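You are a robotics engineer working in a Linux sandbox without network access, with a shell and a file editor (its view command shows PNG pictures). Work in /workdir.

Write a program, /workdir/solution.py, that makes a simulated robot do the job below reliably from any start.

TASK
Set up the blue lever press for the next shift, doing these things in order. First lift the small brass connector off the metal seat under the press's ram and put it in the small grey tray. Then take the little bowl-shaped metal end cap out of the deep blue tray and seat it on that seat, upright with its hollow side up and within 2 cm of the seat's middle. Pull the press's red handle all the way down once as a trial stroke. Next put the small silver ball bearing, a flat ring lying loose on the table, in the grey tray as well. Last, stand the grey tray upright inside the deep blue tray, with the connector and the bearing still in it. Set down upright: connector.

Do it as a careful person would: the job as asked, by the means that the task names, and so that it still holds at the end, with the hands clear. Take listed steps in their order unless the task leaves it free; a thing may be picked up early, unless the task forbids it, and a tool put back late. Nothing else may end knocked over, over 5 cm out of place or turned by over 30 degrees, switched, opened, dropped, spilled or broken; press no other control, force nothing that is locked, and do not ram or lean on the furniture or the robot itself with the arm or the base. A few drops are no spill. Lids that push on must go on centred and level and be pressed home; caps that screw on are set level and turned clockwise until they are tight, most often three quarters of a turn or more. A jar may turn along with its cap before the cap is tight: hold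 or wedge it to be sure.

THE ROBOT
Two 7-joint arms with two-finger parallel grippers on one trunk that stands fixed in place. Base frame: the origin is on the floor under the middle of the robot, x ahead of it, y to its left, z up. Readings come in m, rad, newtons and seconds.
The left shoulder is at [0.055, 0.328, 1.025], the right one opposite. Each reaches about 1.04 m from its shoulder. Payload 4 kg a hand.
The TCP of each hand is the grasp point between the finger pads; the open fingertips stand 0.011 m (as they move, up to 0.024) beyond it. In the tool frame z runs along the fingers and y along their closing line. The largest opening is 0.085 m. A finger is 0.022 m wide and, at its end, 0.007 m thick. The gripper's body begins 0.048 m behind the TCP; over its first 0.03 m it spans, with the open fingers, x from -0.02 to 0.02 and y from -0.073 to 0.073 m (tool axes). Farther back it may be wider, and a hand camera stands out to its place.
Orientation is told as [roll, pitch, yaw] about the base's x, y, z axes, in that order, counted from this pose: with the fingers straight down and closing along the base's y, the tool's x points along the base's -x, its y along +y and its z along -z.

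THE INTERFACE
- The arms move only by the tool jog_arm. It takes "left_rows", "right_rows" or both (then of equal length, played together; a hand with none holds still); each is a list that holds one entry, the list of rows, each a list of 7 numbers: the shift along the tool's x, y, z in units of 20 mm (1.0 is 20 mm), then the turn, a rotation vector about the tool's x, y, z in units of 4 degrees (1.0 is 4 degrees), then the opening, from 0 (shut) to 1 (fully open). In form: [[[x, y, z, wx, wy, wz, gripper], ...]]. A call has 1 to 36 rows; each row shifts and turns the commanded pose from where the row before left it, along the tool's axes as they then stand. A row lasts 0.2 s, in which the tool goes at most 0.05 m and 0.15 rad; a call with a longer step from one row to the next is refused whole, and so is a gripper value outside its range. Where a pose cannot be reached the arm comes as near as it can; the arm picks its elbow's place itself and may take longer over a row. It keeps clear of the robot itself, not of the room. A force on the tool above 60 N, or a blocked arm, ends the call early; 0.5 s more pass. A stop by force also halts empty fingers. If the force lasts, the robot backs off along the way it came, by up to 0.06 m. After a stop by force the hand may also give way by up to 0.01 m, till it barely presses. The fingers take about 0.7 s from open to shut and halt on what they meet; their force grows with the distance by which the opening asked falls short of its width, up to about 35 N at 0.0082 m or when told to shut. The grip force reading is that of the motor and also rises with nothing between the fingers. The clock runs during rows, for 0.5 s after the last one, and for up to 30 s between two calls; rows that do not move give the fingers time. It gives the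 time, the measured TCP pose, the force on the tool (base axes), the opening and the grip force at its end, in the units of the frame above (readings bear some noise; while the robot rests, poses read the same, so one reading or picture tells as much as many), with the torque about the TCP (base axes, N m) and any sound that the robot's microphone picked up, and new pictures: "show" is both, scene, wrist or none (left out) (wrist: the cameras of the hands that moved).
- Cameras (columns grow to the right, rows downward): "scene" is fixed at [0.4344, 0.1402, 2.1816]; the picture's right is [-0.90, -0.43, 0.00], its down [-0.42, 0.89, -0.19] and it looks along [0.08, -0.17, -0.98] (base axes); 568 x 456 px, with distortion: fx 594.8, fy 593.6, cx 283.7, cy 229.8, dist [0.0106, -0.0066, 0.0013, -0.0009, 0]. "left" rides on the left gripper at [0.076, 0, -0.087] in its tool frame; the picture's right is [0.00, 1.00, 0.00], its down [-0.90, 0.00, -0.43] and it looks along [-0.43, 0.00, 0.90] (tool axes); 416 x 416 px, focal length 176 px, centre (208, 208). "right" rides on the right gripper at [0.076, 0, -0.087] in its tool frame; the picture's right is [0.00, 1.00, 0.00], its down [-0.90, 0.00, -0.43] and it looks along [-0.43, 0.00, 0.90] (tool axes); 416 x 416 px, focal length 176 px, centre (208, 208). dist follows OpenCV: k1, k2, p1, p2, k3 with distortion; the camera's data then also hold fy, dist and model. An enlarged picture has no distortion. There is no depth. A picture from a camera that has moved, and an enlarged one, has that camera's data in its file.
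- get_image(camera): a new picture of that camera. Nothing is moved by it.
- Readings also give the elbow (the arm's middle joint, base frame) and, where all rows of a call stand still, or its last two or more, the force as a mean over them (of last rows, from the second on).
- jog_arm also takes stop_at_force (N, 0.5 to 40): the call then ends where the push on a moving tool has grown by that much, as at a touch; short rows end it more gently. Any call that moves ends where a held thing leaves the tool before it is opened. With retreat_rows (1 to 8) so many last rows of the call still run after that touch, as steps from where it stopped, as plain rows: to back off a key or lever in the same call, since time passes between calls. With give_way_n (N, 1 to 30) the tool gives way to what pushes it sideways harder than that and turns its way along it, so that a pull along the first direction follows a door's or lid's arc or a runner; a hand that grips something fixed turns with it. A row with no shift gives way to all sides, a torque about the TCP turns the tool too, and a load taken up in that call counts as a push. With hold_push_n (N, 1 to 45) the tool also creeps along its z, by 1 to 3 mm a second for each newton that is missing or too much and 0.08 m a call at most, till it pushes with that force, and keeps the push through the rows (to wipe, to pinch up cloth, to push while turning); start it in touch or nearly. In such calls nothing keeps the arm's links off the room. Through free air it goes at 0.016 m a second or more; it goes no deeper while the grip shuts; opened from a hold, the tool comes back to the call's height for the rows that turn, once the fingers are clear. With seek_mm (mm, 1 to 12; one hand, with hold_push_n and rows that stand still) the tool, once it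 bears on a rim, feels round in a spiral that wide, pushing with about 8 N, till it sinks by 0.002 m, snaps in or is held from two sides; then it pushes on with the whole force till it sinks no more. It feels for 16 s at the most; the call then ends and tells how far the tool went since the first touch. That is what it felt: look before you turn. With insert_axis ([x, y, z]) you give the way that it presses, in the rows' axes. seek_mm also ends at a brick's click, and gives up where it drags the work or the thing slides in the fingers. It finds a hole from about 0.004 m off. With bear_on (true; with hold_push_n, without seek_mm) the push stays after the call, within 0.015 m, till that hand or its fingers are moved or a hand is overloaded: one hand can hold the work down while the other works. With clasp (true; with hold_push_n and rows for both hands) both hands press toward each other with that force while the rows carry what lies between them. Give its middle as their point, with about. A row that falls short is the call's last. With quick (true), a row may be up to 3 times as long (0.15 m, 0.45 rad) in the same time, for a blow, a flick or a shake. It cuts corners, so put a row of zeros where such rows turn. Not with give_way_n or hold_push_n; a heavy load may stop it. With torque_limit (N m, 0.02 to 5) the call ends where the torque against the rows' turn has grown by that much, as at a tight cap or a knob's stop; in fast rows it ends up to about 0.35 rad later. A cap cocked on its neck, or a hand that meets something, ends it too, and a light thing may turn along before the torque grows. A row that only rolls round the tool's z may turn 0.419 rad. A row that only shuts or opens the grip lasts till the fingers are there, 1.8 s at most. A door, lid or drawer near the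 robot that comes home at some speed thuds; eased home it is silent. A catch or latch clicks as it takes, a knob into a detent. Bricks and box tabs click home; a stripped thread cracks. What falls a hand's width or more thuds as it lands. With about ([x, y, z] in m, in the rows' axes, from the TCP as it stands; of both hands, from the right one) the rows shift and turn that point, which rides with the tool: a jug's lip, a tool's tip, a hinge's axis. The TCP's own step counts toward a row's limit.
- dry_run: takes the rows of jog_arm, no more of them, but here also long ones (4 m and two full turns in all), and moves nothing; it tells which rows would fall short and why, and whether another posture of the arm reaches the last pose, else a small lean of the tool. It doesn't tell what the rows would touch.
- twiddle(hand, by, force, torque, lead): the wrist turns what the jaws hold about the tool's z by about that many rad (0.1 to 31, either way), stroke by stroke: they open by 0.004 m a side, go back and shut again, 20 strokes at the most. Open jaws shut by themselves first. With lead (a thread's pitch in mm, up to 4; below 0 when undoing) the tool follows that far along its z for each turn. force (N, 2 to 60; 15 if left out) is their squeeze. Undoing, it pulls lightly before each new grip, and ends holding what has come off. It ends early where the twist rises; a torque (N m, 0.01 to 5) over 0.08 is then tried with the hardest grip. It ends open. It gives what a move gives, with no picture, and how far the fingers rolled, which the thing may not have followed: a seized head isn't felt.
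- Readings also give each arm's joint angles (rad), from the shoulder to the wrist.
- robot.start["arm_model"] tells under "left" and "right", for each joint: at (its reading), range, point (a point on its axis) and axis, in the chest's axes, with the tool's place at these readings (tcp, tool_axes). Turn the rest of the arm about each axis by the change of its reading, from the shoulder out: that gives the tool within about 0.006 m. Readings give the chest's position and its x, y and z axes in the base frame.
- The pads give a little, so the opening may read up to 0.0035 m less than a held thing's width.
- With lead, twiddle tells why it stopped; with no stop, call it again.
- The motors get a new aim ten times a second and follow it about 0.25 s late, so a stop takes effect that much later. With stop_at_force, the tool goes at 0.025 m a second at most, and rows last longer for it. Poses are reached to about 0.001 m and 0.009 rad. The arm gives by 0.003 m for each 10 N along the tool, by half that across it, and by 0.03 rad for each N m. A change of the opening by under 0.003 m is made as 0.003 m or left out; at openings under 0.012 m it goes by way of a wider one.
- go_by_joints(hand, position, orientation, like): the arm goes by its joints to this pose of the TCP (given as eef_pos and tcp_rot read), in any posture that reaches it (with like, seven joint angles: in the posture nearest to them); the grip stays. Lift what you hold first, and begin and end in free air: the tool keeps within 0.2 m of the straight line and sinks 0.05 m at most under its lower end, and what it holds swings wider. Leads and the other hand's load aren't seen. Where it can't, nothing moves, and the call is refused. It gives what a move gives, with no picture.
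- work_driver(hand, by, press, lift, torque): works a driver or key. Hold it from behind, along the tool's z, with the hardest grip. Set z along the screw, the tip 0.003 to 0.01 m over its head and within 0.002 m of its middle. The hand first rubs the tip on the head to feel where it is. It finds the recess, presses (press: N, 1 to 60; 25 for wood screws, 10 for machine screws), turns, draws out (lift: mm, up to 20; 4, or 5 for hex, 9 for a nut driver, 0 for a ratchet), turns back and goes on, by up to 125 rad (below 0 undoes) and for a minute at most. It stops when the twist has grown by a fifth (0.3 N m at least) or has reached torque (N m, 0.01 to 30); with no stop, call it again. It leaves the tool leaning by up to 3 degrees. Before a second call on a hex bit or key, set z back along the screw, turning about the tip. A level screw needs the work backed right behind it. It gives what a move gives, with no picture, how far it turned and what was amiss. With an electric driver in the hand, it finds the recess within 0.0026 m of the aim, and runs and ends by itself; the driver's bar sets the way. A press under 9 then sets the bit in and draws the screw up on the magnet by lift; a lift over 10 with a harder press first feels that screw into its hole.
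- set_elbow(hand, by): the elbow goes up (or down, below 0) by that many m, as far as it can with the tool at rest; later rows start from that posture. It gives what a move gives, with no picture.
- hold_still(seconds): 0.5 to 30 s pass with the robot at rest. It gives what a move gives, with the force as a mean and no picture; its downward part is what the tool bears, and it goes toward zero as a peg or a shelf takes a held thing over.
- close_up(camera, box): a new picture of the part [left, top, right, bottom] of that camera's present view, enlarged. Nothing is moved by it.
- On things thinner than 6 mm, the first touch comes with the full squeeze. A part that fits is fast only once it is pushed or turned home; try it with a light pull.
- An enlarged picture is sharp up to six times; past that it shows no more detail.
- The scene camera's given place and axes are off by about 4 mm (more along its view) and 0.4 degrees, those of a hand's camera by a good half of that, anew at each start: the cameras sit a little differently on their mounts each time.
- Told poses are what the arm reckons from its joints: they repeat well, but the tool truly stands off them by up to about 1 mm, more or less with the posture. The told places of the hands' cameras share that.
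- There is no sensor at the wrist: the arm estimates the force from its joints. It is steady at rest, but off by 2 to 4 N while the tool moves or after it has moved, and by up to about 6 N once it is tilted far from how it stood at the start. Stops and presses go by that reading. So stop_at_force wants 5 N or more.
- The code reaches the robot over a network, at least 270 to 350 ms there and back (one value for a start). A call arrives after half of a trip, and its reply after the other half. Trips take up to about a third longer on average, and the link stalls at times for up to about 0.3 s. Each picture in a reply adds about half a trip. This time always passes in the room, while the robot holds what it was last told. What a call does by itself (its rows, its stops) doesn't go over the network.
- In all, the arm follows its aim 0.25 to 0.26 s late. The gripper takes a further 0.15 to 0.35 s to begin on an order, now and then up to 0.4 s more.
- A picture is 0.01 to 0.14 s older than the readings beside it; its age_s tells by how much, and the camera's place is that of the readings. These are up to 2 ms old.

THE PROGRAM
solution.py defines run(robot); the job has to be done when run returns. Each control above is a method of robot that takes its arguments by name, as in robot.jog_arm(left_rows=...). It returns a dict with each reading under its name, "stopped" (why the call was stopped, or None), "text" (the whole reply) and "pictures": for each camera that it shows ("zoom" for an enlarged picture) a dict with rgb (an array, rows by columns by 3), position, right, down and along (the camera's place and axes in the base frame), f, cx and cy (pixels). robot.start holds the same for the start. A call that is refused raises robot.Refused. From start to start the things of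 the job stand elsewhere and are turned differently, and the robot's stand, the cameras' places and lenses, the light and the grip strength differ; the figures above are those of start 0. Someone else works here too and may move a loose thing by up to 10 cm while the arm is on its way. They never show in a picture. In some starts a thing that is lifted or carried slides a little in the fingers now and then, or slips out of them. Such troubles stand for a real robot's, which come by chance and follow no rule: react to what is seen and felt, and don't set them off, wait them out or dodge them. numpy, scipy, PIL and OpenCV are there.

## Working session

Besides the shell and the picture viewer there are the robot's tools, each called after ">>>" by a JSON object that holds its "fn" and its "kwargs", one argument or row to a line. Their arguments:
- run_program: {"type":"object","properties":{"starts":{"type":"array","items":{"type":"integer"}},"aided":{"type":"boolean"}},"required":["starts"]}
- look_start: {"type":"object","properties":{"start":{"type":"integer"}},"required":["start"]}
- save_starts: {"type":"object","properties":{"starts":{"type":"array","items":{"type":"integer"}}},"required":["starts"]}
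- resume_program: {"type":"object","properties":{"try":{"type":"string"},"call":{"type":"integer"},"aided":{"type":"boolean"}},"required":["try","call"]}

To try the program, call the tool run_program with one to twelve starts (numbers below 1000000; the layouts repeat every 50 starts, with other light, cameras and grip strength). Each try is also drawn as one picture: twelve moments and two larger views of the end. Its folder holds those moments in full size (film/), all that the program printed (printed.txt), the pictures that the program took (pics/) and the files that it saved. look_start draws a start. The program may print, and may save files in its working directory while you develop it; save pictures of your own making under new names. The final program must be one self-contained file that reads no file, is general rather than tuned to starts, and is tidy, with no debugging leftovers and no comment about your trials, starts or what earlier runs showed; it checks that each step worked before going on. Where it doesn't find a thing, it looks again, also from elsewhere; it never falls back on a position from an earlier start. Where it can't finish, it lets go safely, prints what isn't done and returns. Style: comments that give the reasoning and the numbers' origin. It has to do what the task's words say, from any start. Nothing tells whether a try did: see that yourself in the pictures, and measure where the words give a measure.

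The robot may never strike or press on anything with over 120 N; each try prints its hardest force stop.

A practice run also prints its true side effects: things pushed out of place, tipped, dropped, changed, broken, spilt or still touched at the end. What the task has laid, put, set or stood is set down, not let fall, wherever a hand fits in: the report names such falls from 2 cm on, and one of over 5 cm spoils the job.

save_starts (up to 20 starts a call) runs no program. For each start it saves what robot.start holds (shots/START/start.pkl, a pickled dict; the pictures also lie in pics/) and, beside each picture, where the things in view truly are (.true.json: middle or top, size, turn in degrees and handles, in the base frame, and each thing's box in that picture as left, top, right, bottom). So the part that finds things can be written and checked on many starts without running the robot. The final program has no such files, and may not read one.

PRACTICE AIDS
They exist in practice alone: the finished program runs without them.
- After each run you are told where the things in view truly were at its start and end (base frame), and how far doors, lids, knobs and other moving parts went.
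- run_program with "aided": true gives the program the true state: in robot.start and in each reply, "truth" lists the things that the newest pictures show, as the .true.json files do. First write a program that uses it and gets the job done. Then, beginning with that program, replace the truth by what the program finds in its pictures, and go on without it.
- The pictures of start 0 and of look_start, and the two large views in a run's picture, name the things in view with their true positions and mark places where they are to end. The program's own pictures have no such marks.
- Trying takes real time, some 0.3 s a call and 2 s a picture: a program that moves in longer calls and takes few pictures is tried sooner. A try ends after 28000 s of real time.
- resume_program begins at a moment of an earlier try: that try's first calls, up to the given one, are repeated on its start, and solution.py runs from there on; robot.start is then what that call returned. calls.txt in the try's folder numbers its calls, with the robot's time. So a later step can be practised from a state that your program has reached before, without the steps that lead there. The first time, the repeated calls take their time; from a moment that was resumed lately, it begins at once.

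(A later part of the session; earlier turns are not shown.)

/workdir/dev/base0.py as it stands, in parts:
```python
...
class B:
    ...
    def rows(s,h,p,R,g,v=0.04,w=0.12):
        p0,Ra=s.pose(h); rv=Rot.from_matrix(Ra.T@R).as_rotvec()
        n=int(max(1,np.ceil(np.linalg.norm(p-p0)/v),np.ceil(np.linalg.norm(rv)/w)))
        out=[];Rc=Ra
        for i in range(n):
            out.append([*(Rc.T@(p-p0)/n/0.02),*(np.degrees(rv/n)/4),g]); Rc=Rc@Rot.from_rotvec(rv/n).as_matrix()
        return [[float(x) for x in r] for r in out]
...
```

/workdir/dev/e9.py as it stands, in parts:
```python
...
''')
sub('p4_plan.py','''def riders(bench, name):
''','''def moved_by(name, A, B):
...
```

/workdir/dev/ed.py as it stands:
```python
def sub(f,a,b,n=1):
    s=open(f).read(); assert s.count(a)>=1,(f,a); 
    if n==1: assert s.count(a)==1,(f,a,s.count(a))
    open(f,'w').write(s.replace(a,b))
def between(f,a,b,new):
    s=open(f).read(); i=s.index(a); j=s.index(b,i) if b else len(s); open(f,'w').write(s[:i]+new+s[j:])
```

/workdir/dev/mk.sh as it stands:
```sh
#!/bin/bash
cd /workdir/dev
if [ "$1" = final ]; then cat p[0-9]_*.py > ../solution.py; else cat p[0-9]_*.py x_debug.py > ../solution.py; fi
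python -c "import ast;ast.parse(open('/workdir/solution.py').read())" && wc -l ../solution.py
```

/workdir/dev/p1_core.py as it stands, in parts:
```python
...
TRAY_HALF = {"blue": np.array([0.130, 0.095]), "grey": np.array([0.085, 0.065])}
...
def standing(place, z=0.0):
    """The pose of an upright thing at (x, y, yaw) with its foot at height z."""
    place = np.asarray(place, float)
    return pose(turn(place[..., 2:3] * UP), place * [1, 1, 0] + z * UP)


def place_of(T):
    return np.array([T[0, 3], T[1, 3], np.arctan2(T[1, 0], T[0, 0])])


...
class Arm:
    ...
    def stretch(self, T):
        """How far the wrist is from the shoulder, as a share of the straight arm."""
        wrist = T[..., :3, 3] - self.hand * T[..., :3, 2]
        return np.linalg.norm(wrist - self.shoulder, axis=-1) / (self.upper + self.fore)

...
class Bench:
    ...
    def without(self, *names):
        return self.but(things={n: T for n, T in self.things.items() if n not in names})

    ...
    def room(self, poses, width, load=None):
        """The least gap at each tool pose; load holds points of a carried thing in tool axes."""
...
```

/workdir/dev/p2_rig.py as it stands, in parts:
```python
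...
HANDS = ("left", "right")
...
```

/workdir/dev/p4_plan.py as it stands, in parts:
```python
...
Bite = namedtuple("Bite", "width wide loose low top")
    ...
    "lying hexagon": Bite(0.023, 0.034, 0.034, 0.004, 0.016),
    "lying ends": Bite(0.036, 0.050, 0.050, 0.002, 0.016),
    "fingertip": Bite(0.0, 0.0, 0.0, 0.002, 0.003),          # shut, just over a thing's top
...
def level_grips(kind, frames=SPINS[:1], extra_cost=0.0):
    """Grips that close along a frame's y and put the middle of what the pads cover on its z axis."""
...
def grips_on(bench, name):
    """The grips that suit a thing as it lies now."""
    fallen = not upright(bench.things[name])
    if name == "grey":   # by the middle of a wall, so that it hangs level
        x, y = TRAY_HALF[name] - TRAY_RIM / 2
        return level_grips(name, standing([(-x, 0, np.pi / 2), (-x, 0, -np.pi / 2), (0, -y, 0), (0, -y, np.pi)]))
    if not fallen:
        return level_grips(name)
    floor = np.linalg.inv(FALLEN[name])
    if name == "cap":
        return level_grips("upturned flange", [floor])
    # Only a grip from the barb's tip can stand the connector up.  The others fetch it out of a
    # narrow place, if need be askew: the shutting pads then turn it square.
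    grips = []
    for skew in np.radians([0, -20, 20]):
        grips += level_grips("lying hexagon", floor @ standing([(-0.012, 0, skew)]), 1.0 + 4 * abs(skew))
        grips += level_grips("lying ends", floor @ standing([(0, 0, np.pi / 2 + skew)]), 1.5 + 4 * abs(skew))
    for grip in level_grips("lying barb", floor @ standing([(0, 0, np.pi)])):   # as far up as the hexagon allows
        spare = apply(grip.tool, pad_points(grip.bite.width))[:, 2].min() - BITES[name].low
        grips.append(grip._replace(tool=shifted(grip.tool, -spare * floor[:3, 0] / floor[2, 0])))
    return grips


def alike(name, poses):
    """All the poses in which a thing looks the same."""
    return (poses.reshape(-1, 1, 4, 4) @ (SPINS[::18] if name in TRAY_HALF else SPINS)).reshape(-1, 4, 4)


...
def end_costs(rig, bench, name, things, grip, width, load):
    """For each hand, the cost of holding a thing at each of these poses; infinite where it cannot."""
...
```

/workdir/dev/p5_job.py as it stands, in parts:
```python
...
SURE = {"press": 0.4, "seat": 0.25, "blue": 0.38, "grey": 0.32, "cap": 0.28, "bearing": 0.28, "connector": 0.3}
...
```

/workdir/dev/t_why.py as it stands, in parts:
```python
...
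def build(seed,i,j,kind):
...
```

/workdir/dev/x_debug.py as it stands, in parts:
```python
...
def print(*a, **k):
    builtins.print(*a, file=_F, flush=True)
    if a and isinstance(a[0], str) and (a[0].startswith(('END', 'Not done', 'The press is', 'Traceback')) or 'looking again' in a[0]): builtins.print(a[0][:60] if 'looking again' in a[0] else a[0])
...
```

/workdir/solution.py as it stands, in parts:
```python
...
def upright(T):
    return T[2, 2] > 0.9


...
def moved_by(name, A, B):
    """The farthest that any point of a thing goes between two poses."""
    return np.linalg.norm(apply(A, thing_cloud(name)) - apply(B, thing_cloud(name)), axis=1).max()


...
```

```bash
cd /workdir/dev; cat t_why.py; sed -n 1,260p p1_core.py
```

```text
from t_mc import *
import t_mc
def build(seed,i,j,kind):
    t_mc.rng=np.random.default_rng([seed,i,j]); s=int(t_mc.rng.integers(30))
    box={}
    class Stop(Exception): pass
    def mf(J,name): box['J']=J; raise Stop()
    old=Dry.move_for; Dry.move_for=mf
    try: scenario(s,kind)
    except Stop: pass
    Dry.move_for=old
    return box['J']
if __name__=='__main__':
    J=build(*map(int,sys.argv[1:4]),sys.argv[4]); rig,B=J.rig,J.bench; name=sys.argv[4].split('-')[0]
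    print('press',place_of(B.press).round(3),'thing',B.things[name][:3,3].round(3)); print({n:place_of(np.linalg.inv(B.press)@T).round(3) for n,T in B.things.items()})
    clear=B.without(name); src=alike(name,B.things[name])
    for g in grips_on(B,name):
        tools=src@g.tool; ok=(np.abs(tools[:,2,1])<0.1)&(tools[:,2,2]<-0.3)
        c=end_costs(rig,clear,name,src,g,g.bite.wide,None)
        for k in np.flatnonzero(ok):
            T=tools[k]
            if abs(T[2,1])>0.01: continue
            print('w%.0f lean%3.0f head%5.0f %s'%(g.bite.width*1e3,np.degrees(np.arccos(-T[2,2].clip(-1,1))),np.degrees(np.arctan2(T[1,2],T[0,2])),'u' if T[2,0]>0 else 'd'),'room %.0f'%(clear.room(T[None],g.bite.wide)[0]*1e3),'str',[round(float(a.stretch(T)),2) for a in rig.arms.values()],[round(float(c[h][k]),1) for h in HANDS])
"""Sets up the lever press for the next shift.

The connector goes from the seat into the grey tray, the cap from the blue tray onto the
seat, the handle is pulled once, the bearing joins the connector, and the grey tray goes
into the blue one.

The program keeps a record of where everything is, found by fitting the things' known
shapes to its pictures.  It always does the first step that the record shows to be open,
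with a grip and a path checked against a model of the arms and the bench, and then looks
at the result.  After a slip, a missed grip or a moved thing it looks again and plans anew.
"""
import copy
import functools
import itertools
from collections import Counter, namedtuple

import cv2
import numpy as np
from scipy.spatial.transform import Rotation

# ---------------------------------------------------------------------------
# Sizes (m), measured on enlarged pictures of the equipment.  A place on the
# table is (x, y, yaw).  The press's own axes start at the seat's middle, with
# x running from the press's front to its back and y to the left.
# ---------------------------------------------------------------------------
TABLE_Z = 0.750
TABLE_SPAN = np.array([[-0.55, -0.35], [0.22, 0.42]])   # in the press's axes
PLATE_Z, PLATE_HALF = 0.790, (0.090, 0.150)             # the press's base plate
SEAT_Z, SEAT_HALF, POCKET_HALF, SEAT_RIM = 0.810, 0.034, 0.026, 0.005
RAM_Z, RAM_RADIUS, RAM_FEED = 0.899, 0.011, 0.060       # feed: a radian of the lever
BEAM_LOW, BEAM_HIGH = np.array([-0.035, -0.150, 1.080]), np.array([0.065, 0.150, 1.130])
PIVOT = np.array([0.050, -0.040, 1.160])                # the lever's, axis along y
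LEVER_REST = np.radians(25.6)                           # from upright
LEVER_SWEEP = np.radians(76.4)                          # till the ram bottoms in the cap
HANDLE_FROM, HANDLE_TO, HANDLE_RADIUS = 0.232, 0.322, 0.015    # along the lever

TRAY_HALF = {"blue": np.array([0.130, 0.095]), "grey": np.array([0.085, 0.065])}
TRAY_HEIGHT = {"blue": 0.110, "grey": 0.045}
TRAY_RIM, TRAY_FLOOR = 0.017, 0.007

# Round parts, as (radius, from height, to height) of each cylinder.
PART_SHAPE = {
    "connector": [(0.0115, 0.0, 0.010), (0.0055, 0.010, 0.036)],
    "cap": [(0.0235, 0.0, 0.007), (0.019, 0.007, 0.016)],
    "bearing": [(0.011, 0.0, 0.007)],
}

UP = np.array([0.0, 0.0, 1.0])
TOOL_DOWN = np.diag([-1.0, 1.0, -1.0])   # the tool's axes at zero roll, pitch and yaw
MAX_OPENING = 0.085
LINK_RADIUS = 0.055                      # of the arms' links, at their thickest


class Setback(Exception):
    """A step did not go as planned; the caller looks again and tries anew."""


# ---------------------------------------------------------------------------
# Poses are 4 x 4 matrices, singly or stacked.
# ---------------------------------------------------------------------------
def unit(v):
    v = np.asarray(v, float)
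    return v / np.linalg.norm(v, axis=-1, keepdims=True)


def wrap(angle, period=2 * np.pi):
    return (angle + period / 2) % period - period / 2


def turn(rotvec):
    rotvec = np.asarray(rotvec, float)
    return Rotation.from_rotvec(rotvec.reshape(-1, 3)).as_matrix().reshape(rotvec.shape + (3,))


def rotvec_of(R):
    return Rotation.from_matrix(R.reshape(-1, 3, 3)).as_rotvec().reshape(R.shape[:-1])


def pose(R=np.eye(3), p=np.zeros(3)):
    R, p = np.asarray(R, float), np.asarray(p, float)
    T = np.zeros(np.broadcast_shapes(R.shape[:-2], p.shape[:-1]) + (4, 4))
    T[..., :3, :3], T[..., :3, 3], T[..., 3, 3] = R, p, 1.0
    return T


def standing(place, z=0.0):
    """The pose of an upright thing at (x, y, yaw) with its foot at height z."""
    place = np.asarray(place, float)
    return pose(turn(place[..., 2:3] * UP), place * [1, 1, 0] + z * UP)


def place_of(T):
    return np.array([T[0, 3], T[1, 3], np.arctan2(T[1, 0], T[0, 0])])


def apply(T, points):
    return np.asarray(points, float) @ np.swapaxes(T[..., :3, :3], -1, -2) + (
        T[..., None, :3, 3] if np.ndim(points) > 1 else T[..., :3, 3])


def shifted(T, by):
    return pose(T[..., :3, :3], T[..., :3, 3] + by)


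def leaning(heading, lean, camera_up):
    """Tool axes with a level closing line and fingers that point down and toward a heading."""
    R = turn(heading * UP) @ turn([0.0, -lean, 0.0]) @ TOOL_DOWN
    return R @ np.diag([-1.0, -1.0, 1.0]) if camera_up else R


def between(A, B, step=0.02, angle=0.1):
    """Even poses on the straight way from A (left out) to B."""
    spin = rotvec_of(B[:3, :3] @ A[:3, :3].T)
    shift = B[:3, 3] - A[:3, 3]
    n = int(np.ceil(max(np.linalg.norm(shift) / step, np.linalg.norm(spin) / angle, 1e-6)))
    s = np.arange(1, n + 1)[:, None] / n
    return pose(turn(s * spin) @ A[:3, :3], A[:3, 3] + s * shift)


def through(corners, step=0.02, angle=0.1):
    legs = [between(A, B, step, angle) for A, B in zip(corners[:-1], corners[1:])]
    return np.concatenate([corners[0][None]] + legs)


def polyline(corners, spacing):
    corners = np.asarray(corners, float)
    legs = [np.linspace(a, b, int(np.linalg.norm(b - a) / spacing) + 1, endpoint=False)
            for a, b in zip(corners[:-1], corners[1:])]
    return np.concatenate(legs + [corners[-1:]])


def rectangle(half, z):
    return np.array([[sx * half[0], sy * half[1], z]
                     for sx, sy in ((1, 1), (-1, 1), (-1, -1), (1, -1), (1, 1))])


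def circle(radius, z, n):
    a = (np.arange(n) + 0.5) * 2 * np.pi / n
    return np.stack([radius * np.cos(a), radius * np.sin(a), np.full(n, z)], -1)


def box_corners(low, high):
    return np.array(list(itertools.product(*zip(low, high))))


def box_edges(low, high, spacing):
    corners = box_corners(low, high)
    return np.concatenate([polyline([a, b], spacing) for a, b in itertools.combinations(corners, 2)
                           if np.count_nonzero(a != b) == 1])


def grid(*axes):
    return np.stack(np.meshgrid(*axes, indexing="ij"), -1).reshape(-1, len(axes))


# ---------------------------------------------------------------------------
# The arm's kinematics.  Predicting the joints lets a grip be chosen so that
# the whole carry stays clear of joint limits and of the furniture.
# ---------------------------------------------------------------------------
class Arm:
    def __init__(self, model, chest):
        self.at = np.array(model["at"])
        self.limits = np.array(model["range"])
        self.points = apply(chest, model["point"])
        self.axes = unit(model["axis"]) @ chest[:3, :3].T
        self.tool = chest @ pose(Rotation.from_matrix(np.array(model["tool_axes"]).T).as_matrix(),
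                                 model["tcp"])
        cross = np.cross(np.eye(3), self.axes[:, None])
        self.cross, self.cross2 = cross, cross @ cross
        # With all joints at zero the arm stands straight up, and its axes alternate z, y, z ...
        straight, points, axes = (a[0] for a in self.forward(np.zeros((1, 7))))
        self.straight = straight[:3, :3]
        self.signs = np.sign(axes[:, 1] + axes[:, 2])
        self.shoulder = points[1]
        self.upper, self.fore = points[3, 2] - points[1, 2], points[5, 2] - points[3, 2]
        self.hand = straight[2, 3] - points[5, 2]

    def forward(self, q):
        """Tool poses, and each joint's point and axis, for rows of joint angles."""
        R, t = np.eye(3)[None], np.zeros((1, 3))
        points, axes = np.empty((2, len(q), 7, 3))
        for i in range(7):
            points[:, i], axes[:, i] = R @ self.points[i] + t, R @ self.axes[i]
            a = (q[:, i] - self.at[i])[:, None, None]
            R = R @ (np.eye(3) + np.sin(a) * self.cross[i] + (1 - np.cos(a)) * self.cross2[i])
            t = points[:, i] - R @ self.points[i]
        return pose(R, t) @ self.tool, points, axes

    def solve(self, q, T, rounds=3):
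        """Least joint motion to the pose T, which is also how jog_arm moves the elbow."""
        for _ in range(rounds):
            now, points, axes = self.forward(q)
            spin = 0.5 * np.cross(now[:, :3, :3], T[..., :3, :3], axis=-2).sum(-1)
            miss = np.concatenate([T[..., :3, 3] - now[:, :3, 3], spin], -1)
            J = np.concatenate([np.cross(axes, now[:, None, :3, 3] - points), axes], -1)
            pull = np.linalg.solve(np.swapaxes(J, 1, 2) @ J + 1e-5 * np.eye(6), miss[..., None])
            q = q + np.clip((J @ pull)[..., 0], -0.4, 0.4)
        return q, np.linalg.norm(miss, axis=-1)

    def stretch(self, T):
        """How far the wrist is from the shoulder, as a share of the straight arm."""
        wrist = T[..., :3, 3] - self.hand * T[..., :3, 2]
        return np.linalg.norm(wrist - self.shoulder, axis=-1) / (self.upper + self.fore)

    def postures(self, T):
        """Joint angles that reach T: elbow up or to a side, shoulder and wrist either way."""
        line = T[:3, 3] - self.hand * T[:3, 2] - self.shoulder
        span = np.linalg.norm(line)
        bend = (span ** 2 - self.upper ** 2 - self.fore ** 2) / (2 * self.upper * self.fore)
        if abs(bend) >= 1:
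            return np.zeros((0, 7))
        bend, along = np.arccos(bend), line / span
        rise = np.arcsin(self.fore * np.sin(bend) / span)
        out = turn(np.radians(np.arange(-75, 76, 15))[:, None] * along) @ unit(UP - along[2] * along)
        z = np.cos(rise) * along + np.sin(rise) * out
        x = np.sin(rise) * along - np.cos(rise) * out
        upper = np.stack([x, np.cross(z, x), z], -1)
        wrist = np.swapaxes(upper @ turn([0, bend, 0]), 1, 2) @ T[:3, :3] @ self.straight.T

        def both_ways(R):
            a = np.stack([np.arctan2(R[:, 1, 2], R[:, 0, 2]), np.arccos(np.clip(R[:, 2, 2], -1, 1)),
                          np.arctan2(R[:, 2, 1], -R[:, 2, 0])], -1)
            return a, wrap(a * [1, -1, 1] + [np.pi, 0, np.pi])

        q = np.concatenate([np.column_stack([a, np.full(len(a), bend), b])
                            for a in both_ways(upper) for b in both_ways(wrist)])
        q, miss = self.solve(q * self.signs, T, 5)
        return q[(miss < 1e-3) & (self.slack(q) > 0)]

    def slack(self, q):
        return np.minimum(q - self.limits[:, 0], self.limits[:, 1] - q).min(-1)

    def track(self, q, path):
        """Joint angles (posture, step, joint) along a path, and which postures keep up with it."""
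        steps, good = [], np.ones(len(q), bool)
        for T in path:
            q, miss = self.solve(q, T)
            steps.append(q)
            good &= miss < 2e-3
        return np.stack(steps, 1), good

    def balls(self, q):
        """Centres of balls of LINK_RADIUS that cover the upper arm and the forearm."""
        points = self.forward(q)[1]
        s = np.linspace(0, 1, 6)[:, None]
        return np.concatenate([points[:, None, 1] * (1 - s) + points[:, None, 3] * s,
                               points[:, None, 3] * (1 - s[1:]) + points[:, None, 5] * s[1:]], 1)


# ---------------------------------------------------------------------------
# The hand's shape in tool axes, measured on pictures from the other hand.
# ---------------------------------------------------------------------------
PAD_HALF, PAD_THICK, PAD_LONG = 0.011, 0.0065, 0.0375


def tip_reach(width):
    """How far the fingertips stand beyond the TCP; they swing forward as they shut."""
    return float(np.interp(width, [0.0, 0.020, 0.035, 0.050, 0.070, 0.085],
                           [0.0242, 0.0243, 0.0233, 0.0213, 0.0165, 0.011]))
```

```bash
cd /workdir/dev; sed -n 260,455p p1_core.py
```

```text
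def finger_outlines(width):
    """(y, z) corners and half width in x of one finger's pad, back, outer and inner link."""
    y, z = width / 2, tip_reach(width)
    knuckle = (0.063 + 0.12 * width, -0.068 - 0.29 * width)
    return [
        ([(y, z - PAD_LONG), (y, z), (y + PAD_THICK, z), (y + PAD_THICK, z - 0.007)], PAD_HALF),
        ([(y + PAD_THICK, z - 0.007), (y + 0.013, z - 0.010), (y + 0.013, z - 0.040)], PAD_HALF),
        ([(y, z - 0.040), (y + 0.013, z - 0.040), (y + 0.032, z - 0.046), knuckle, (0.042, -0.095)], 0.014),
        ([(y + 0.003, z - 0.045), (0.008, -0.078), (0.022, -0.085), (y + 0.016, z - 0.050)], 0.020),
    ]


def finger_points(outline, half, spacing):
    line = polyline(outline, spacing)
    return [np.column_stack([np.full(len(line), x), side * line[:, 0], line[:, 1]])
            for side in (-1, 1) for x in (-half, half)]


CAMERA_AT, CAMERA_ALONG = np.array([0.076, 0.0, -0.087]), np.array([-0.43, 0.0, 0.90])
PALM = ([-0.018, -0.030, -0.100], [0.018, 0.030, -0.048])
HAND_BODY = np.concatenate([
    box_edges(*PALM, 0.012),
    box_edges([-0.055, -0.016, -0.122], [-0.030, 0.016, -0.085], 0.006),    # box opposite the camera
    apply(pose(turn([0, np.radians(-25.5), 0]), [0.083, 0, -0.099]),        # camera
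          box_edges([-0.012, -0.016, -0.013], [0.012, 0.016, 0.013], 0.006)),
    polyline([[0.037, 0, -0.123], [0.072, 0, -0.107]], 0.006),              # its bracket
    box_edges([0.035, -0.045, -0.168], [0.081, 0.045, -0.143], 0.010),      # housing on the wrist
    circle(0.039, -0.102, 28),
])
WRIST_BALLS = np.array([[0, 0, z, 0.040] for z in np.arange(-0.135, -0.27, -0.015)]
                       + [[0, 0, -0.31, 0.060]])                            # (x, y, z, radius)


@functools.lru_cache(maxsize=32)
def hand_cloud(width):
    """Points on the fingers, which may come near a floor, and balls on all the rest."""
    parts = [np.concatenate(finger_points(*o, 0.006)) for o in finger_outlines(width)]
    rest = np.concatenate(parts[2:] + [HAND_BODY])
    return np.concatenate(parts[:2]), np.concatenate([np.column_stack([rest, np.zeros(len(rest))]), WRIST_BALLS])


def thing_cloud(name):
    """Points on a thing's outlines, in its own axes."""
    if name in TRAY_HALF:
        return np.concatenate([polyline(rectangle(TRAY_HALF[name], z), 0.01) for z in (0, TRAY_HEIGHT[name])])
    return np.concatenate([circle(r, z, 12) for r, *heights in PART_SHAPE[name] for z in heights])


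# How a part may come to rest after a fall, against the spot under its middle: the
# connector on its hexagon's edge and its barb, the cap hollow side down.
FALLEN = {"connector": pose(turn([0, np.radians(103), 0]), [-0.0175, 0, 0.0125]),
          "cap": pose(turn([0, np.pi, 0]), [0, 0, 0.016])}


def upright(T):
    return T[2, 2] > 0.9


def height_of(name):
    return thing_cloud(name)[:, 2].max()


def middle_of(name, T):
    return apply(T, height_of(name) / 2 * UP)


def radius_of(name):
    return np.linalg.norm(thing_cloud(name) - height_of(name) / 2 * UP, axis=1).max()


# ---------------------------------------------------------------------------
# Where everything stands, and how near a hand or an arm comes to it.
# ---------------------------------------------------------------------------
def box_distance(points, low, high):
    d = np.maximum(np.float32(low) - points, points - np.float32(high))
    x, y, z = d[..., 0], d[..., 1], d[..., 2]
    outside = np.sqrt(np.maximum(x, 0) ** 2 + np.maximum(y, 0) ** 2 + np.maximum(z, 0) ** 2)
    return outside + np.minimum(np.maximum(np.maximum(x, y), z), 0)


def rod_distance(points, a, b, radius):
    d, line = points - np.float32(a), np.float32(np.subtract(b, a))
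    d = d - np.clip(d @ line / (line @ line), 0, 1)[..., None] * line
    return np.sqrt(np.einsum("...i,...i", d, d)) - radius


def lever_point(angle, reach):
    return PIVOT + reach * np.array([-np.sin(angle), 0.0, np.cos(angle)])


class Bench:
    """The press's pose and each loose thing's (origin at the middle of its foot)."""

    def __init__(self, press):
        self.press, self.things = press, {}
        self.lever = LEVER_REST   # None for the hand that works it
        self.guest = None         # balls (x, y, z, radius) on the other arm while that stays at the bench
        self.spurned = []         # tool poses at which a grip or a look has failed

    def but(self, **changes):
        other = copy.copy(self)
        vars(other).update(changes)
        return other

    def without(self, *names):
        return self.but(things={n: T for n, T in self.things.items() if n not in names})

    def having(self, name, T):
        return self.but(things={**self.things, name: T})

    def failures_near(self, tools, reach):
        """For each tool pose: how many of the spurned ones lie within reach and within 25 degrees of it."""
        return sum((np.linalg.norm(tools[:, :3, 3] - T[:3, 3], axis=1) < reach)
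                   & ((tools[:, :3, :3] * T[:3, :3]).sum((1, 2)) > 1 + 2 * np.cos(np.radians(25)))
                   for T in self.spurned)

    def on_table(self, points, margin=0.0):
        local = apply(np.linalg.inv(self.press), points)[..., :2]
        return np.all((local > TABLE_SPAN[0] + margin) & (local < TABLE_SPAN[1] - margin), -1)

    def level(self, spots):
        """The height of what a small thing would rest on at each of these spots."""
        def within(T, half):
            return np.all(np.abs((spots - T[:2, 3]) @ T[:2, :2]) < half, -1)

        z = np.where(within(self.press, PLATE_HALF), PLATE_Z, TABLE_Z)
        z[within(self.press, SEAT_HALF)] = SEAT_Z
        for name, half in TRAY_HALF.items():
            if name in self.things:
                z[within(self.things[name], half)] = self.things[name][2, 3] + TRAY_FLOOR
        return z

    def distance(self, points, floor=0.0):
        """From each point to the nearest solid.

        What is no higher than floor is stood on, and has to be approached: the table is
        then left out, and the plate and the seat count as 5 mm lower than they are.
        """
        def local(T):
            return (points - np.float32(T[:3, 3])) @ np.float32(T[:3, :3])

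        def block(half, z, rim):
            lowered = np.where(floor > z - 0.002, rim + 0.005, 0.0)[..., None] * UP
            return box_distance(p + np.float32(lowered), (-half[0], -half[1], 0), (*half, z + rim))

        points = np.float32(points)
        p = local(self.press)
        mirrored = np.stack([p[..., 0], np.abs(p[..., 1]), p[..., 2]], -1)
        ram_z = RAM_Z - RAM_FEED * ((self.lever or LEVER_REST) - LEVER_REST)
        found = [
            np.where(floor > TABLE_Z - 0.002, np.float32(np.inf), p[..., 2] - TABLE_Z - TRAY_FLOOR),
            block(PLATE_HALF, PLATE_Z, 0.0),
            block((SEAT_HALF, SEAT_HALF), SEAT_Z, SEAT_RIM),
            box_distance(p, BEAM_LOW, BEAM_HIGH + 0.012 * UP),                 # with its nuts
            box_distance(p, (-0.012, -0.057, 1.1), (0.075, 0.027, 1.215)),     # head and ram's top
            rod_distance(mirrored, (0.015, 0.12, PLATE_Z), (0.015, 0.12, 1.1), 0.013),
            rod_distance(p, (0, 0, ram_z + RAM_RADIUS / 2), (0, 0, 1.1), RAM_RADIUS),
            TABLE_SPAN[1, 0] - p[..., 0],                                      # conveyor and its posts
        ]
        if self.lever:
            found.append(rod_distance(p, PIVOT, lever_point(self.lever, HANDLE_TO), HANDLE_RADIUS))
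        if self.guest is not None:
            found += [np.linalg.norm(points - ball[:3], axis=-1) - ball[3] for ball in np.float32(self.guest)]
        for name, T in self.things.items():
            p = local(T)
            if name in TRAY_HALF:
                half = TRAY_HALF[name]
                inside = np.minimum(half[0] - np.abs(p[..., 0]), half[1] - np.abs(p[..., 1])) - TRAY_RIM
                outer = box_distance(p, (*-half, -1), (*half, TRAY_HEIGHT[name]))
                found.append(np.where(inside > 0, np.hypot(inside, np.maximum(outer, 0)), outer))
            else:
                r, top = PART_SHAPE[name][0][0], PART_SHAPE[name][-1][2]
                found.append(box_distance(p, (-r, -r, 0), (r, r, top)))
        return np.min(found, 0)

    def gap(self, clouds):
        """For each cloud of points: how near it comes to anything but the floor under it."""
        return self.distance(clouds, clouds[..., 2].min(-1, keepdims=True)).min(-1)

    def sight(self, eyes, points):
        """How narrowly the line of sight from each eye to its point misses everything."""
        s = np.linspace(0.2, 1.0, 12)[:, None]
        return self.gap(eyes[:, None] * s + (points[..., None, :] + 0.01 * UP) * (1 - s))

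    def room(self, poses, width, load=None):
        """The least gap at each tool pose; load holds points of a carried thing in tool axes."""
        fingers, rest = hand_cloud(width)
        if load is not None:
            fingers = np.concatenate([fingers, load])
        gaps = []
        for part in np.array_split(poses, len(poses) // 64 + 1):
            gaps.append(np.minimum(self.gap(apply(part, fingers)),
                                   (self.distance(apply(part, rest[:, :3])) - rest[:, 3]).min(-1)))
        return np.concatenate(gaps)
```

```bash
cd /workdir/dev; export OMP_NUM_THREADS=1; cat > t_why3.py <<'E'
from t_why import *
for a in sys.argv[1:]:
    seed,i,j,kind=a.split(':'); J=build(int(seed),int(i),int(j),kind); rig,B=J.rig,J.bench; name=kind.split('-')[0]
    print('=====',a,'press',place_of(B.press).round(2), {n:place_of(np.linalg.inv(B.press)@T).round(2) for n,T in B.things.items() if n in TRAY_HALF})
    clear=B.without(name); src=alike(name,B.things[name]); rows=[]
    for g in grips_on(B,name):
        tools=src@g.tool; c=end_costs(rig,clear,name,src,g,g.bite.wide,None)
        ok=np.flatnonzero((np.abs(tools[:,2,1])<0.1)&(tools[:,2,2]<-0.3))
        if not len(ok): continue
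        r=clear.room(tools[ok],g.bite.wide)
        for k,rr in zip(ok,r):
            T=tools[k]; rows.append((min(c[h][k] for h in HANDS),-rr,'w%.0f lean%3.0f head%5.0f %s'%(g.bite.width*1e3,np.degrees(np.arccos(-T[2,2].clip(-1,1))),np.degrees(np.arctan2(T[1,2],T[0,2])),'u' if T[2,0]>0 else 'd')+' room %.0f'%(rr*1e3)+' str %s'%[round(float(x.stretch(T)),2) for x in rig.arms.values()]))
    rows.sort(); print('finite',sum(np.isfinite(r[0]) for r in rows),'of',len(rows))
    for r in rows[:5]: print('  %.1f'%r[0],r[2])
E
python t_why3.py 302:2:5:cap-table-L 301:5:3:connector-table-L 301:7:3:connector-table-L 301:0:1:connector-seat-L 301:1:1:connector-seat-L 301:6:1:connector-seat-L 301:3:0:connector-plate-L 301:0:0:connector-plate-L 301:4:0:connector-plate-L
```

```text
===== 302:2:5:cap-table-L press [ 0.86 -0.25 -0.79] {'blue': array([-0.22, -0.2 , -2.71]), 'grey': array([-0.35,  0.01, -0.35])}
finite 2 of 720
  2.3 w47 lean  0 head   14 u room 4 str [1.17, 0.95]
  2.3 w47 lean  0 head  104 d room 4 str [1.17, 0.95]
  inf w47 lean  0 head   14 d room 2 str [1.17, 0.95]
  inf w47 lean  0 head  104 u room 2 str [1.17, 0.95]
  inf w47 lean  0 head    9 d room 1 str [1.17, 0.95]
===== 301:5:3:connector-table-L press [ 0.82 -0.21 -0.79] {'blue': array([-0.2 ,  0.  ,  1.48]), 'grey': array([-0.48,  0.32,  1.54])}
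finite 0 of 414
  inf w11 lean 20 head -124 d room 31 str [1.19, 1.32]
  inf w11 lean 20 head -124 u room 28 str [1.19, 1.32]
  inf w11 lean 30 head -124 d room 28 str [1.22, 1.38]
  inf w11 lean 30 head -124 u room 28 str [1.22, 1.38]
  inf w11 lean 10 head -124 d room 27 str [1.17, 1.25]
===== 301:7:3:connector-table-L press [ 0.82 -0.21 -0.79] {'blue': array([-0.44, -0.24, -0.58]), 'grey': array([-0.28,  0.15,  2.53])}
finite 0 of 414
  inf w36 lean  9 head  -43 d room 17 str [1.09, 1.09]
  inf w36 lean  9 head  -43 u room 17 str [1.09, 1.09]
  inf w36 lean  5 head -138 d room 17 str [1.16, 1.15]
  inf w36 lean  5 head -138 u room 17 str [1.16, 1.15]
  inf w36 lean  3 head -143 d room 17 str [1.16, 1.14]
===== 301:0:1:connector-seat-L press [ 0.82 -0.21 -0.79] {'blue': array([-0.45, -0.24, -1.61]), 'grey': array([-0.39,  0.11,  0.17])}
finite 0 of 414
  inf w36 lean 45 head -177 d room 8 str [1.52, 1.35]
  inf w36 lean 40 head -179 d room 8 str [1.5, 1.33]
  inf w11 lean 30 head  -87 d room 7 str [1.14, 1.1]
  inf w11 lean 40 head  -87 d room 7 str [1.11, 1.12]
  inf w11 lean 45 head  -87 d room 7 str [1.09, 1.13]
===== 301:1:1:connector-seat-L press [ 0.82 -0.28 -0.79] {'blue': array([-0.35, -0.02, -0.61]), 'grey': array([-0.4 ,  0.32, -0.51])}
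finite 0 of 414
  inf w23 lean 50 head   25 d room -3 str [1.23, 0.73]
  inf w36 lean 26 head  145 d room -3 str [1.53, 1.2]
  inf w36 lean 30 head  155 d room -4 str [1.56, 1.25]
  inf w23 lean 55 head   25 d room -4 str [1.23, 0.71]
  inf w36 lean 26 head  141 d room -4 str [1.53, 1.19]
===== 301:6:1:connector-seat-L press [ 0.86 -0.25 -0.79] {'blue': array([-0.34, -0.06,  1.17]), 'grey': array([-0.45,  0.33,  0.  ])}
finite 0 of 414
  inf w11 lean 40 head  -58 d room 7 str [1.08, 1.01]
  inf w11 lean 45 head  -58 d room 7 str [1.05, 1.0]
  inf w11 lean 50 head  -58 d room 7 str [1.03, 1.0]
  inf w11 lean 50 head  -58 u room 7 str [1.03, 1.0]
  inf w11 lean 55 head  -58 u room 7 str [1.01, 0.99]
===== 301:3:0:connector-plate-L press [ 0.86 -0.25 -0.79] {'blue': array([-0.34, -0.06,  1.17]), 'grey': array([-0.45,  0.33,  0.  ])}
finite 4 of 414
  0.8 w23 lean 45 head   44 d room 8 str [1.22, 0.83]
  0.8 w23 lean 45 head   44 u room 8 str [1.22, 0.83]
  1.2 w23 lean 50 head   44 d room 5 str [1.22, 0.81]
  1.2 w23 lean 50 head   44 u room 5 str [1.22, 0.81]
  inf w36 lean  9 head  -36 d room 11 str [1.18, 1.05]
===== 301:0:0:connector-plate-L press [ 0.88 -0.02  0.  ] {'blue': array([-0.24, -0.18, -2.62]), 'grey': array([-0.33,  0.08, -2.67])}
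finite 0 of 414
  inf w36 lean 45 head  132 d room -5 str [1.45, 1.34]
  inf w36 lean 41 head  135 d room -6 str [1.43, 1.33]
  inf w36 lean 46 head  135 d room -6 str [1.46, 1.35]
  inf w36 lean 50 head  132 d room -6 str [1.48, 1.35]
  inf w36 lean 50 head  132 u room -6 str [1.48, 1.35]
===== 301:4:0:connector-plate-L press [ 0.89 -0.21 -0.79] {'blue': array([-0.33, -0.21,  0.47]), 'grey': array([-0.39, -0.01,  0.7 ])}
finite 0 of 414
  inf w11 lean 65 head  -91 d room 1 str [1.23, 1.36]
  inf w11 lean 65 head  -91 u room 1 str [1.23, 1.36]
  inf w11 lean 60 head  -91 d room 0 str [1.23, 1.35]
  inf w11 lean 60 head  -91 u room 0 str [1.23, 1.35]
  inf w11 lean 55 head  -91 d room -1 str [1.23, 1.34]
```

```bash
cd /workdir/dev; mkdir -p bak8; cp p?_*.py bak8/; export OMP_NUM_THREADS=1; 
timeout 280 python t_mc.py 303 14 connector-plate-L connector-seat-L connector-table-L > b1.txt & timeout 280 python t_mc.py 304 14 connector-plate-L connector-seat-L connector-table-L > b2.txt; wait
cat > e10.py <<'E'
from ed import *
sub('p4_plan.py','''    "lying ends": Bite(''','''    "hexagon askew": Bite(0.023, 0.042, 0.034, 0.004, 0.016),   # wider, for the barb to pass a pad's edge
    "lying ends": Bite(''')
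sub('p4_plan.py','''    for grip in level_grips("lying barb", floor''','''    grips += level_grips("hexagon askew", floor @ standing([(-0.012, 0, skew) for skew in np.radians([-40, 40])]), 5.0)
    for grip in level_grips("lying barb", floor''')
E
PYTHONPATH=. python e10.py
timeout 280 python t_mc.py 303 14 connector-plate-L connector-seat-L connector-table-L > c1.txt & timeout 280 python t_mc.py 304 14 connector-plate-L connector-seat-L connector-table-L > c2.txt; wait
for f in b c; do cat ${f}1.txt ${f}2.txt | awk '{k=$3; n[k]++; if ($0 ~ /FAIL|LOOP/) f[k]++} END {for (k in n) print k, n[k], "fail", f[k]+0}'; echo; done; grep -hE "FAIL|LOOP|Error" c1.txt c2.txt
```

```text
connector-table-L 26 fail 0
connector-plate-L 26 fail 3
connector-seat-L 26 fail 9

connector-table-L 24 fail 0
connector-plate-L 25 fail 2
connector-seat-L 25 fail 8

303:0,0 12 connector-plate-L  at [-52.  74.] dir [-0.3  0.9]: grey*l6 FAIL 8s
303:4,1  5 connector-seat-L   at [ 4. -7.] dir [-0.7  0.7]: grey*l5 FAIL 8s
303:6,1 11 connector-seat-L   at [5. 1.] dir [0.8 0.6]: grey*l6 FAIL 35s
303:12,1  6 connector-seat-L   at [-0.  7.] dir [0.9 0.3]: grey*l6 FAIL 26s
303:13,1 11 connector-seat-L   at [-5. -8.] dir [-0.2 -1. ]: grey*l6 FAIL 7s
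304:0,1 10 connector-seat-L   at [-1. -3.] dir [-0.3  0.9]: grey*l6 FAIL 9s
304:3,1 23 connector-seat-L   at [7. 1.] dir [-0.8  0.6]: grey*l6 FAIL 6s
304:5,1  4 connector-seat-L   at [-2.  2.] dir [-0.4  0.9]: grey*l5 FAIL 8s
304:6,0 17 connector-plate-L  at [-49.  -7.] dir [0.2 0.9]: slide20 grey*l5 FAIL 15s
304:7,1 16 connector-seat-L   at [-7.  3.] dir [-0.3  0.9]: grey*l5 FAIL 24s
```

```bash
cd /workdir/dev; cp bak8/p?_*.py .; ls hook*.py 2>/dev/null; ./mk.sh final; awk 'length>120' ../solution.py | wc -l; python -m pyflakes ../solution.py 2>&1 | head; diff final_v1.py ../solution.py; ls ../runs | sed 's/.*start//' | sort -n | uniq | tr '\n' ' '
```

```text
2047 ../solution.py
0
python3.13: No module named pyflakes
1103a1104,1108
> def moved_by(name, A, B):
>     """The farthest that any point of a thing goes between two poses."""
>     return np.linalg.norm(apply(A, thing_cloud(name)) - apply(B, thing_cloud(name)), axis=1).max()
> 
> 
1480c1485
<     """The shift that takes a part farthest from what is round it; None if its gap is as wanted or cannot grow."""
---
>     """Shifts that take a part away from what is round it, the best first; none if its gap is as wanted."""
1490c1495,1499
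<     return shifts.reshape(-1, 3)[gain.argmax()] if gaps[0, 0] < wanted and gain.max() > 0.002 else None
---
>     # In a corner the hand has to lean, and may have room for a short or slanting pull only.
>     while gaps[0, 0] < wanted and gain.max() > 0.002:
>         shift = shifts.reshape(-1, 3)[gain.argmax()]
>         gain[np.linalg.norm(shifts - shift, axis=-1) < 0.012] = 0.0
>         yield shift
1562,1563c1571,1577
<         if name in self.bench.things and not (upright(self.bench.things[name]) or T is None or upright(T)):
<             share *= 0.75   # it is known to have fallen, so less proof of that is needed
---
>         before = self.bench.things.get(name)
>         if before is not None and T is not None:
>             if name in TRAY_HALF:   # its two ends look alike
>                 T = max(alike(name, T), key=lambda same: same[:3, 0] @ before[:3, 0])
>             # Less proof is needed of what is expected: a tray just where it was, or a fallen part still lying.
>             if moved_by(name, before, T) < 0.004 if name in TRAY_HALF else not (upright(before) or upright(T)):
>                 share *= 0.75
1566,1567d1579
<         if name in TRAY_HALF and name in self.bench.things:   # its two ends look alike
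<             T = max(alike(name, T), key=lambda same: same[:3, 0] @ self.bench.things[name][:3, 0])
1713,1715c1725
<         change = self.bench.things[name] @ np.linalg.inv(before)
<         outline = apply(before, thing_cloud(name))
<         if np.linalg.norm(apply(change, outline) - outline, axis=1).max() > 0.015:
---
>         if moved_by(name, before, self.bench.things[name]) > 0.015:
1717c1727
<         return change
---
>         return self.bench.things[name] @ np.linalg.inv(before)
1945,1946c1955,1956
<         shift = into_the_open(bench, name, 0.015 if leg else 0.04)
<         return None if shift is None else plan_drag(self.rig, bench, name, shift)
---
>         shifts = itertools.islice(into_the_open(bench, name, 0.015 if leg else 0.04), 8)
>         return next(filter(None, (plan_drag(self.rig, bench, name, shift) for shift in shifts)), None)
0 stage47 1 2 3 4 5 6 7 8 9 10 11 12 13 14 15 16 17 18 19 20 21 22 23 24 25 26 27 28 29 30 31 32 33 34 35 36 37 38 39 40 41 42 43 44 45 46 47 48 49 50 51 52 53 54 55 56 57 58 59 60 61 62 63 64 65 66 67 68 69 70 71 72 73 74 75 76 77 78 
```

```bash
cd /workdir/dev; cat > e11.py <<'E'
from ed import *
between('p5_job.py','''            if name in TRAY_HALF:   # its two ends look alike''','''        if score < share * SURE[name]:''','''            # Less proof is needed of what is expected: a fallen part still lying, or a tray just where it was.
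            expected = not (upright(before) or upright(T))
            if name in TRAY_HALF:   # its two ends look alike
                T = max(alike(name, T), key=lambda same: same[:3, 0] @ before[:3, 0])
                expected = moved_by(name, before, T) < 0.004
            share *= 0.75 if expected else 1.0
''')
E
PYTHONPATH=. python e11.py; ./mk.sh final; sed -n '/def fit(self/,/return True/p' ../solution.py; awk 'length>120' ../solution.py | wc -l; grep -nE "open\(|pickle|truth|print\(" ../solution.py; cp ../solution.py final_v2.py
```

```text
2048 ../solution.py
    def fit(self, view, name, spots, share=1.0):
        """Looks for a thing resting at any of these spots, and records it if it scores this share of SURE."""
        clear = self.around(name)
        spots = np.column_stack([spots[:, :2], clear.level(spots[:, :2])])
        fits = []
        for part in (spots[spots[:, 2] < PLATE_Z], spots[spots[:, 2] >= PLATE_Z]):
            if len(part):
                fits.append(find_thing(view.down_to(part[:, 2].max() + height_of(name), clear), name, part))
        T, score, _ = max(fits, key=lambda fit: fit[1])
        before = self.bench.things.get(name)
        if before is not None and T is not None:
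            # Less proof is needed of what is expected: a fallen part still lying, or a tray just where it was.
            expected = not (upright(before) or upright(T))
            if name in TRAY_HALF:   # its two ends look alike
                T = max(alike(name, T), key=lambda same: same[:3, 0] @ before[:3, 0])
                expected = moved_by(name, before, T) < 0.004
            share *= 0.75 if expected else 1.0
        if score < share * SURE[name]:
            return False
        self.record(name, T)
        return True
0
1484:def into_the_open(bench, name, wanted):
1956:        shifts = itertools.islice(into_the_open(bench, name, 0.015 if leg else 0.04), 8)
2021:                print(f"{why}; looking again")
2047:        print(f"the hands could not be taken away: {why}")
2048:    print("Not done, or not confirmed: " + "; ".join(missing) if missing else "The press is set up.")
```

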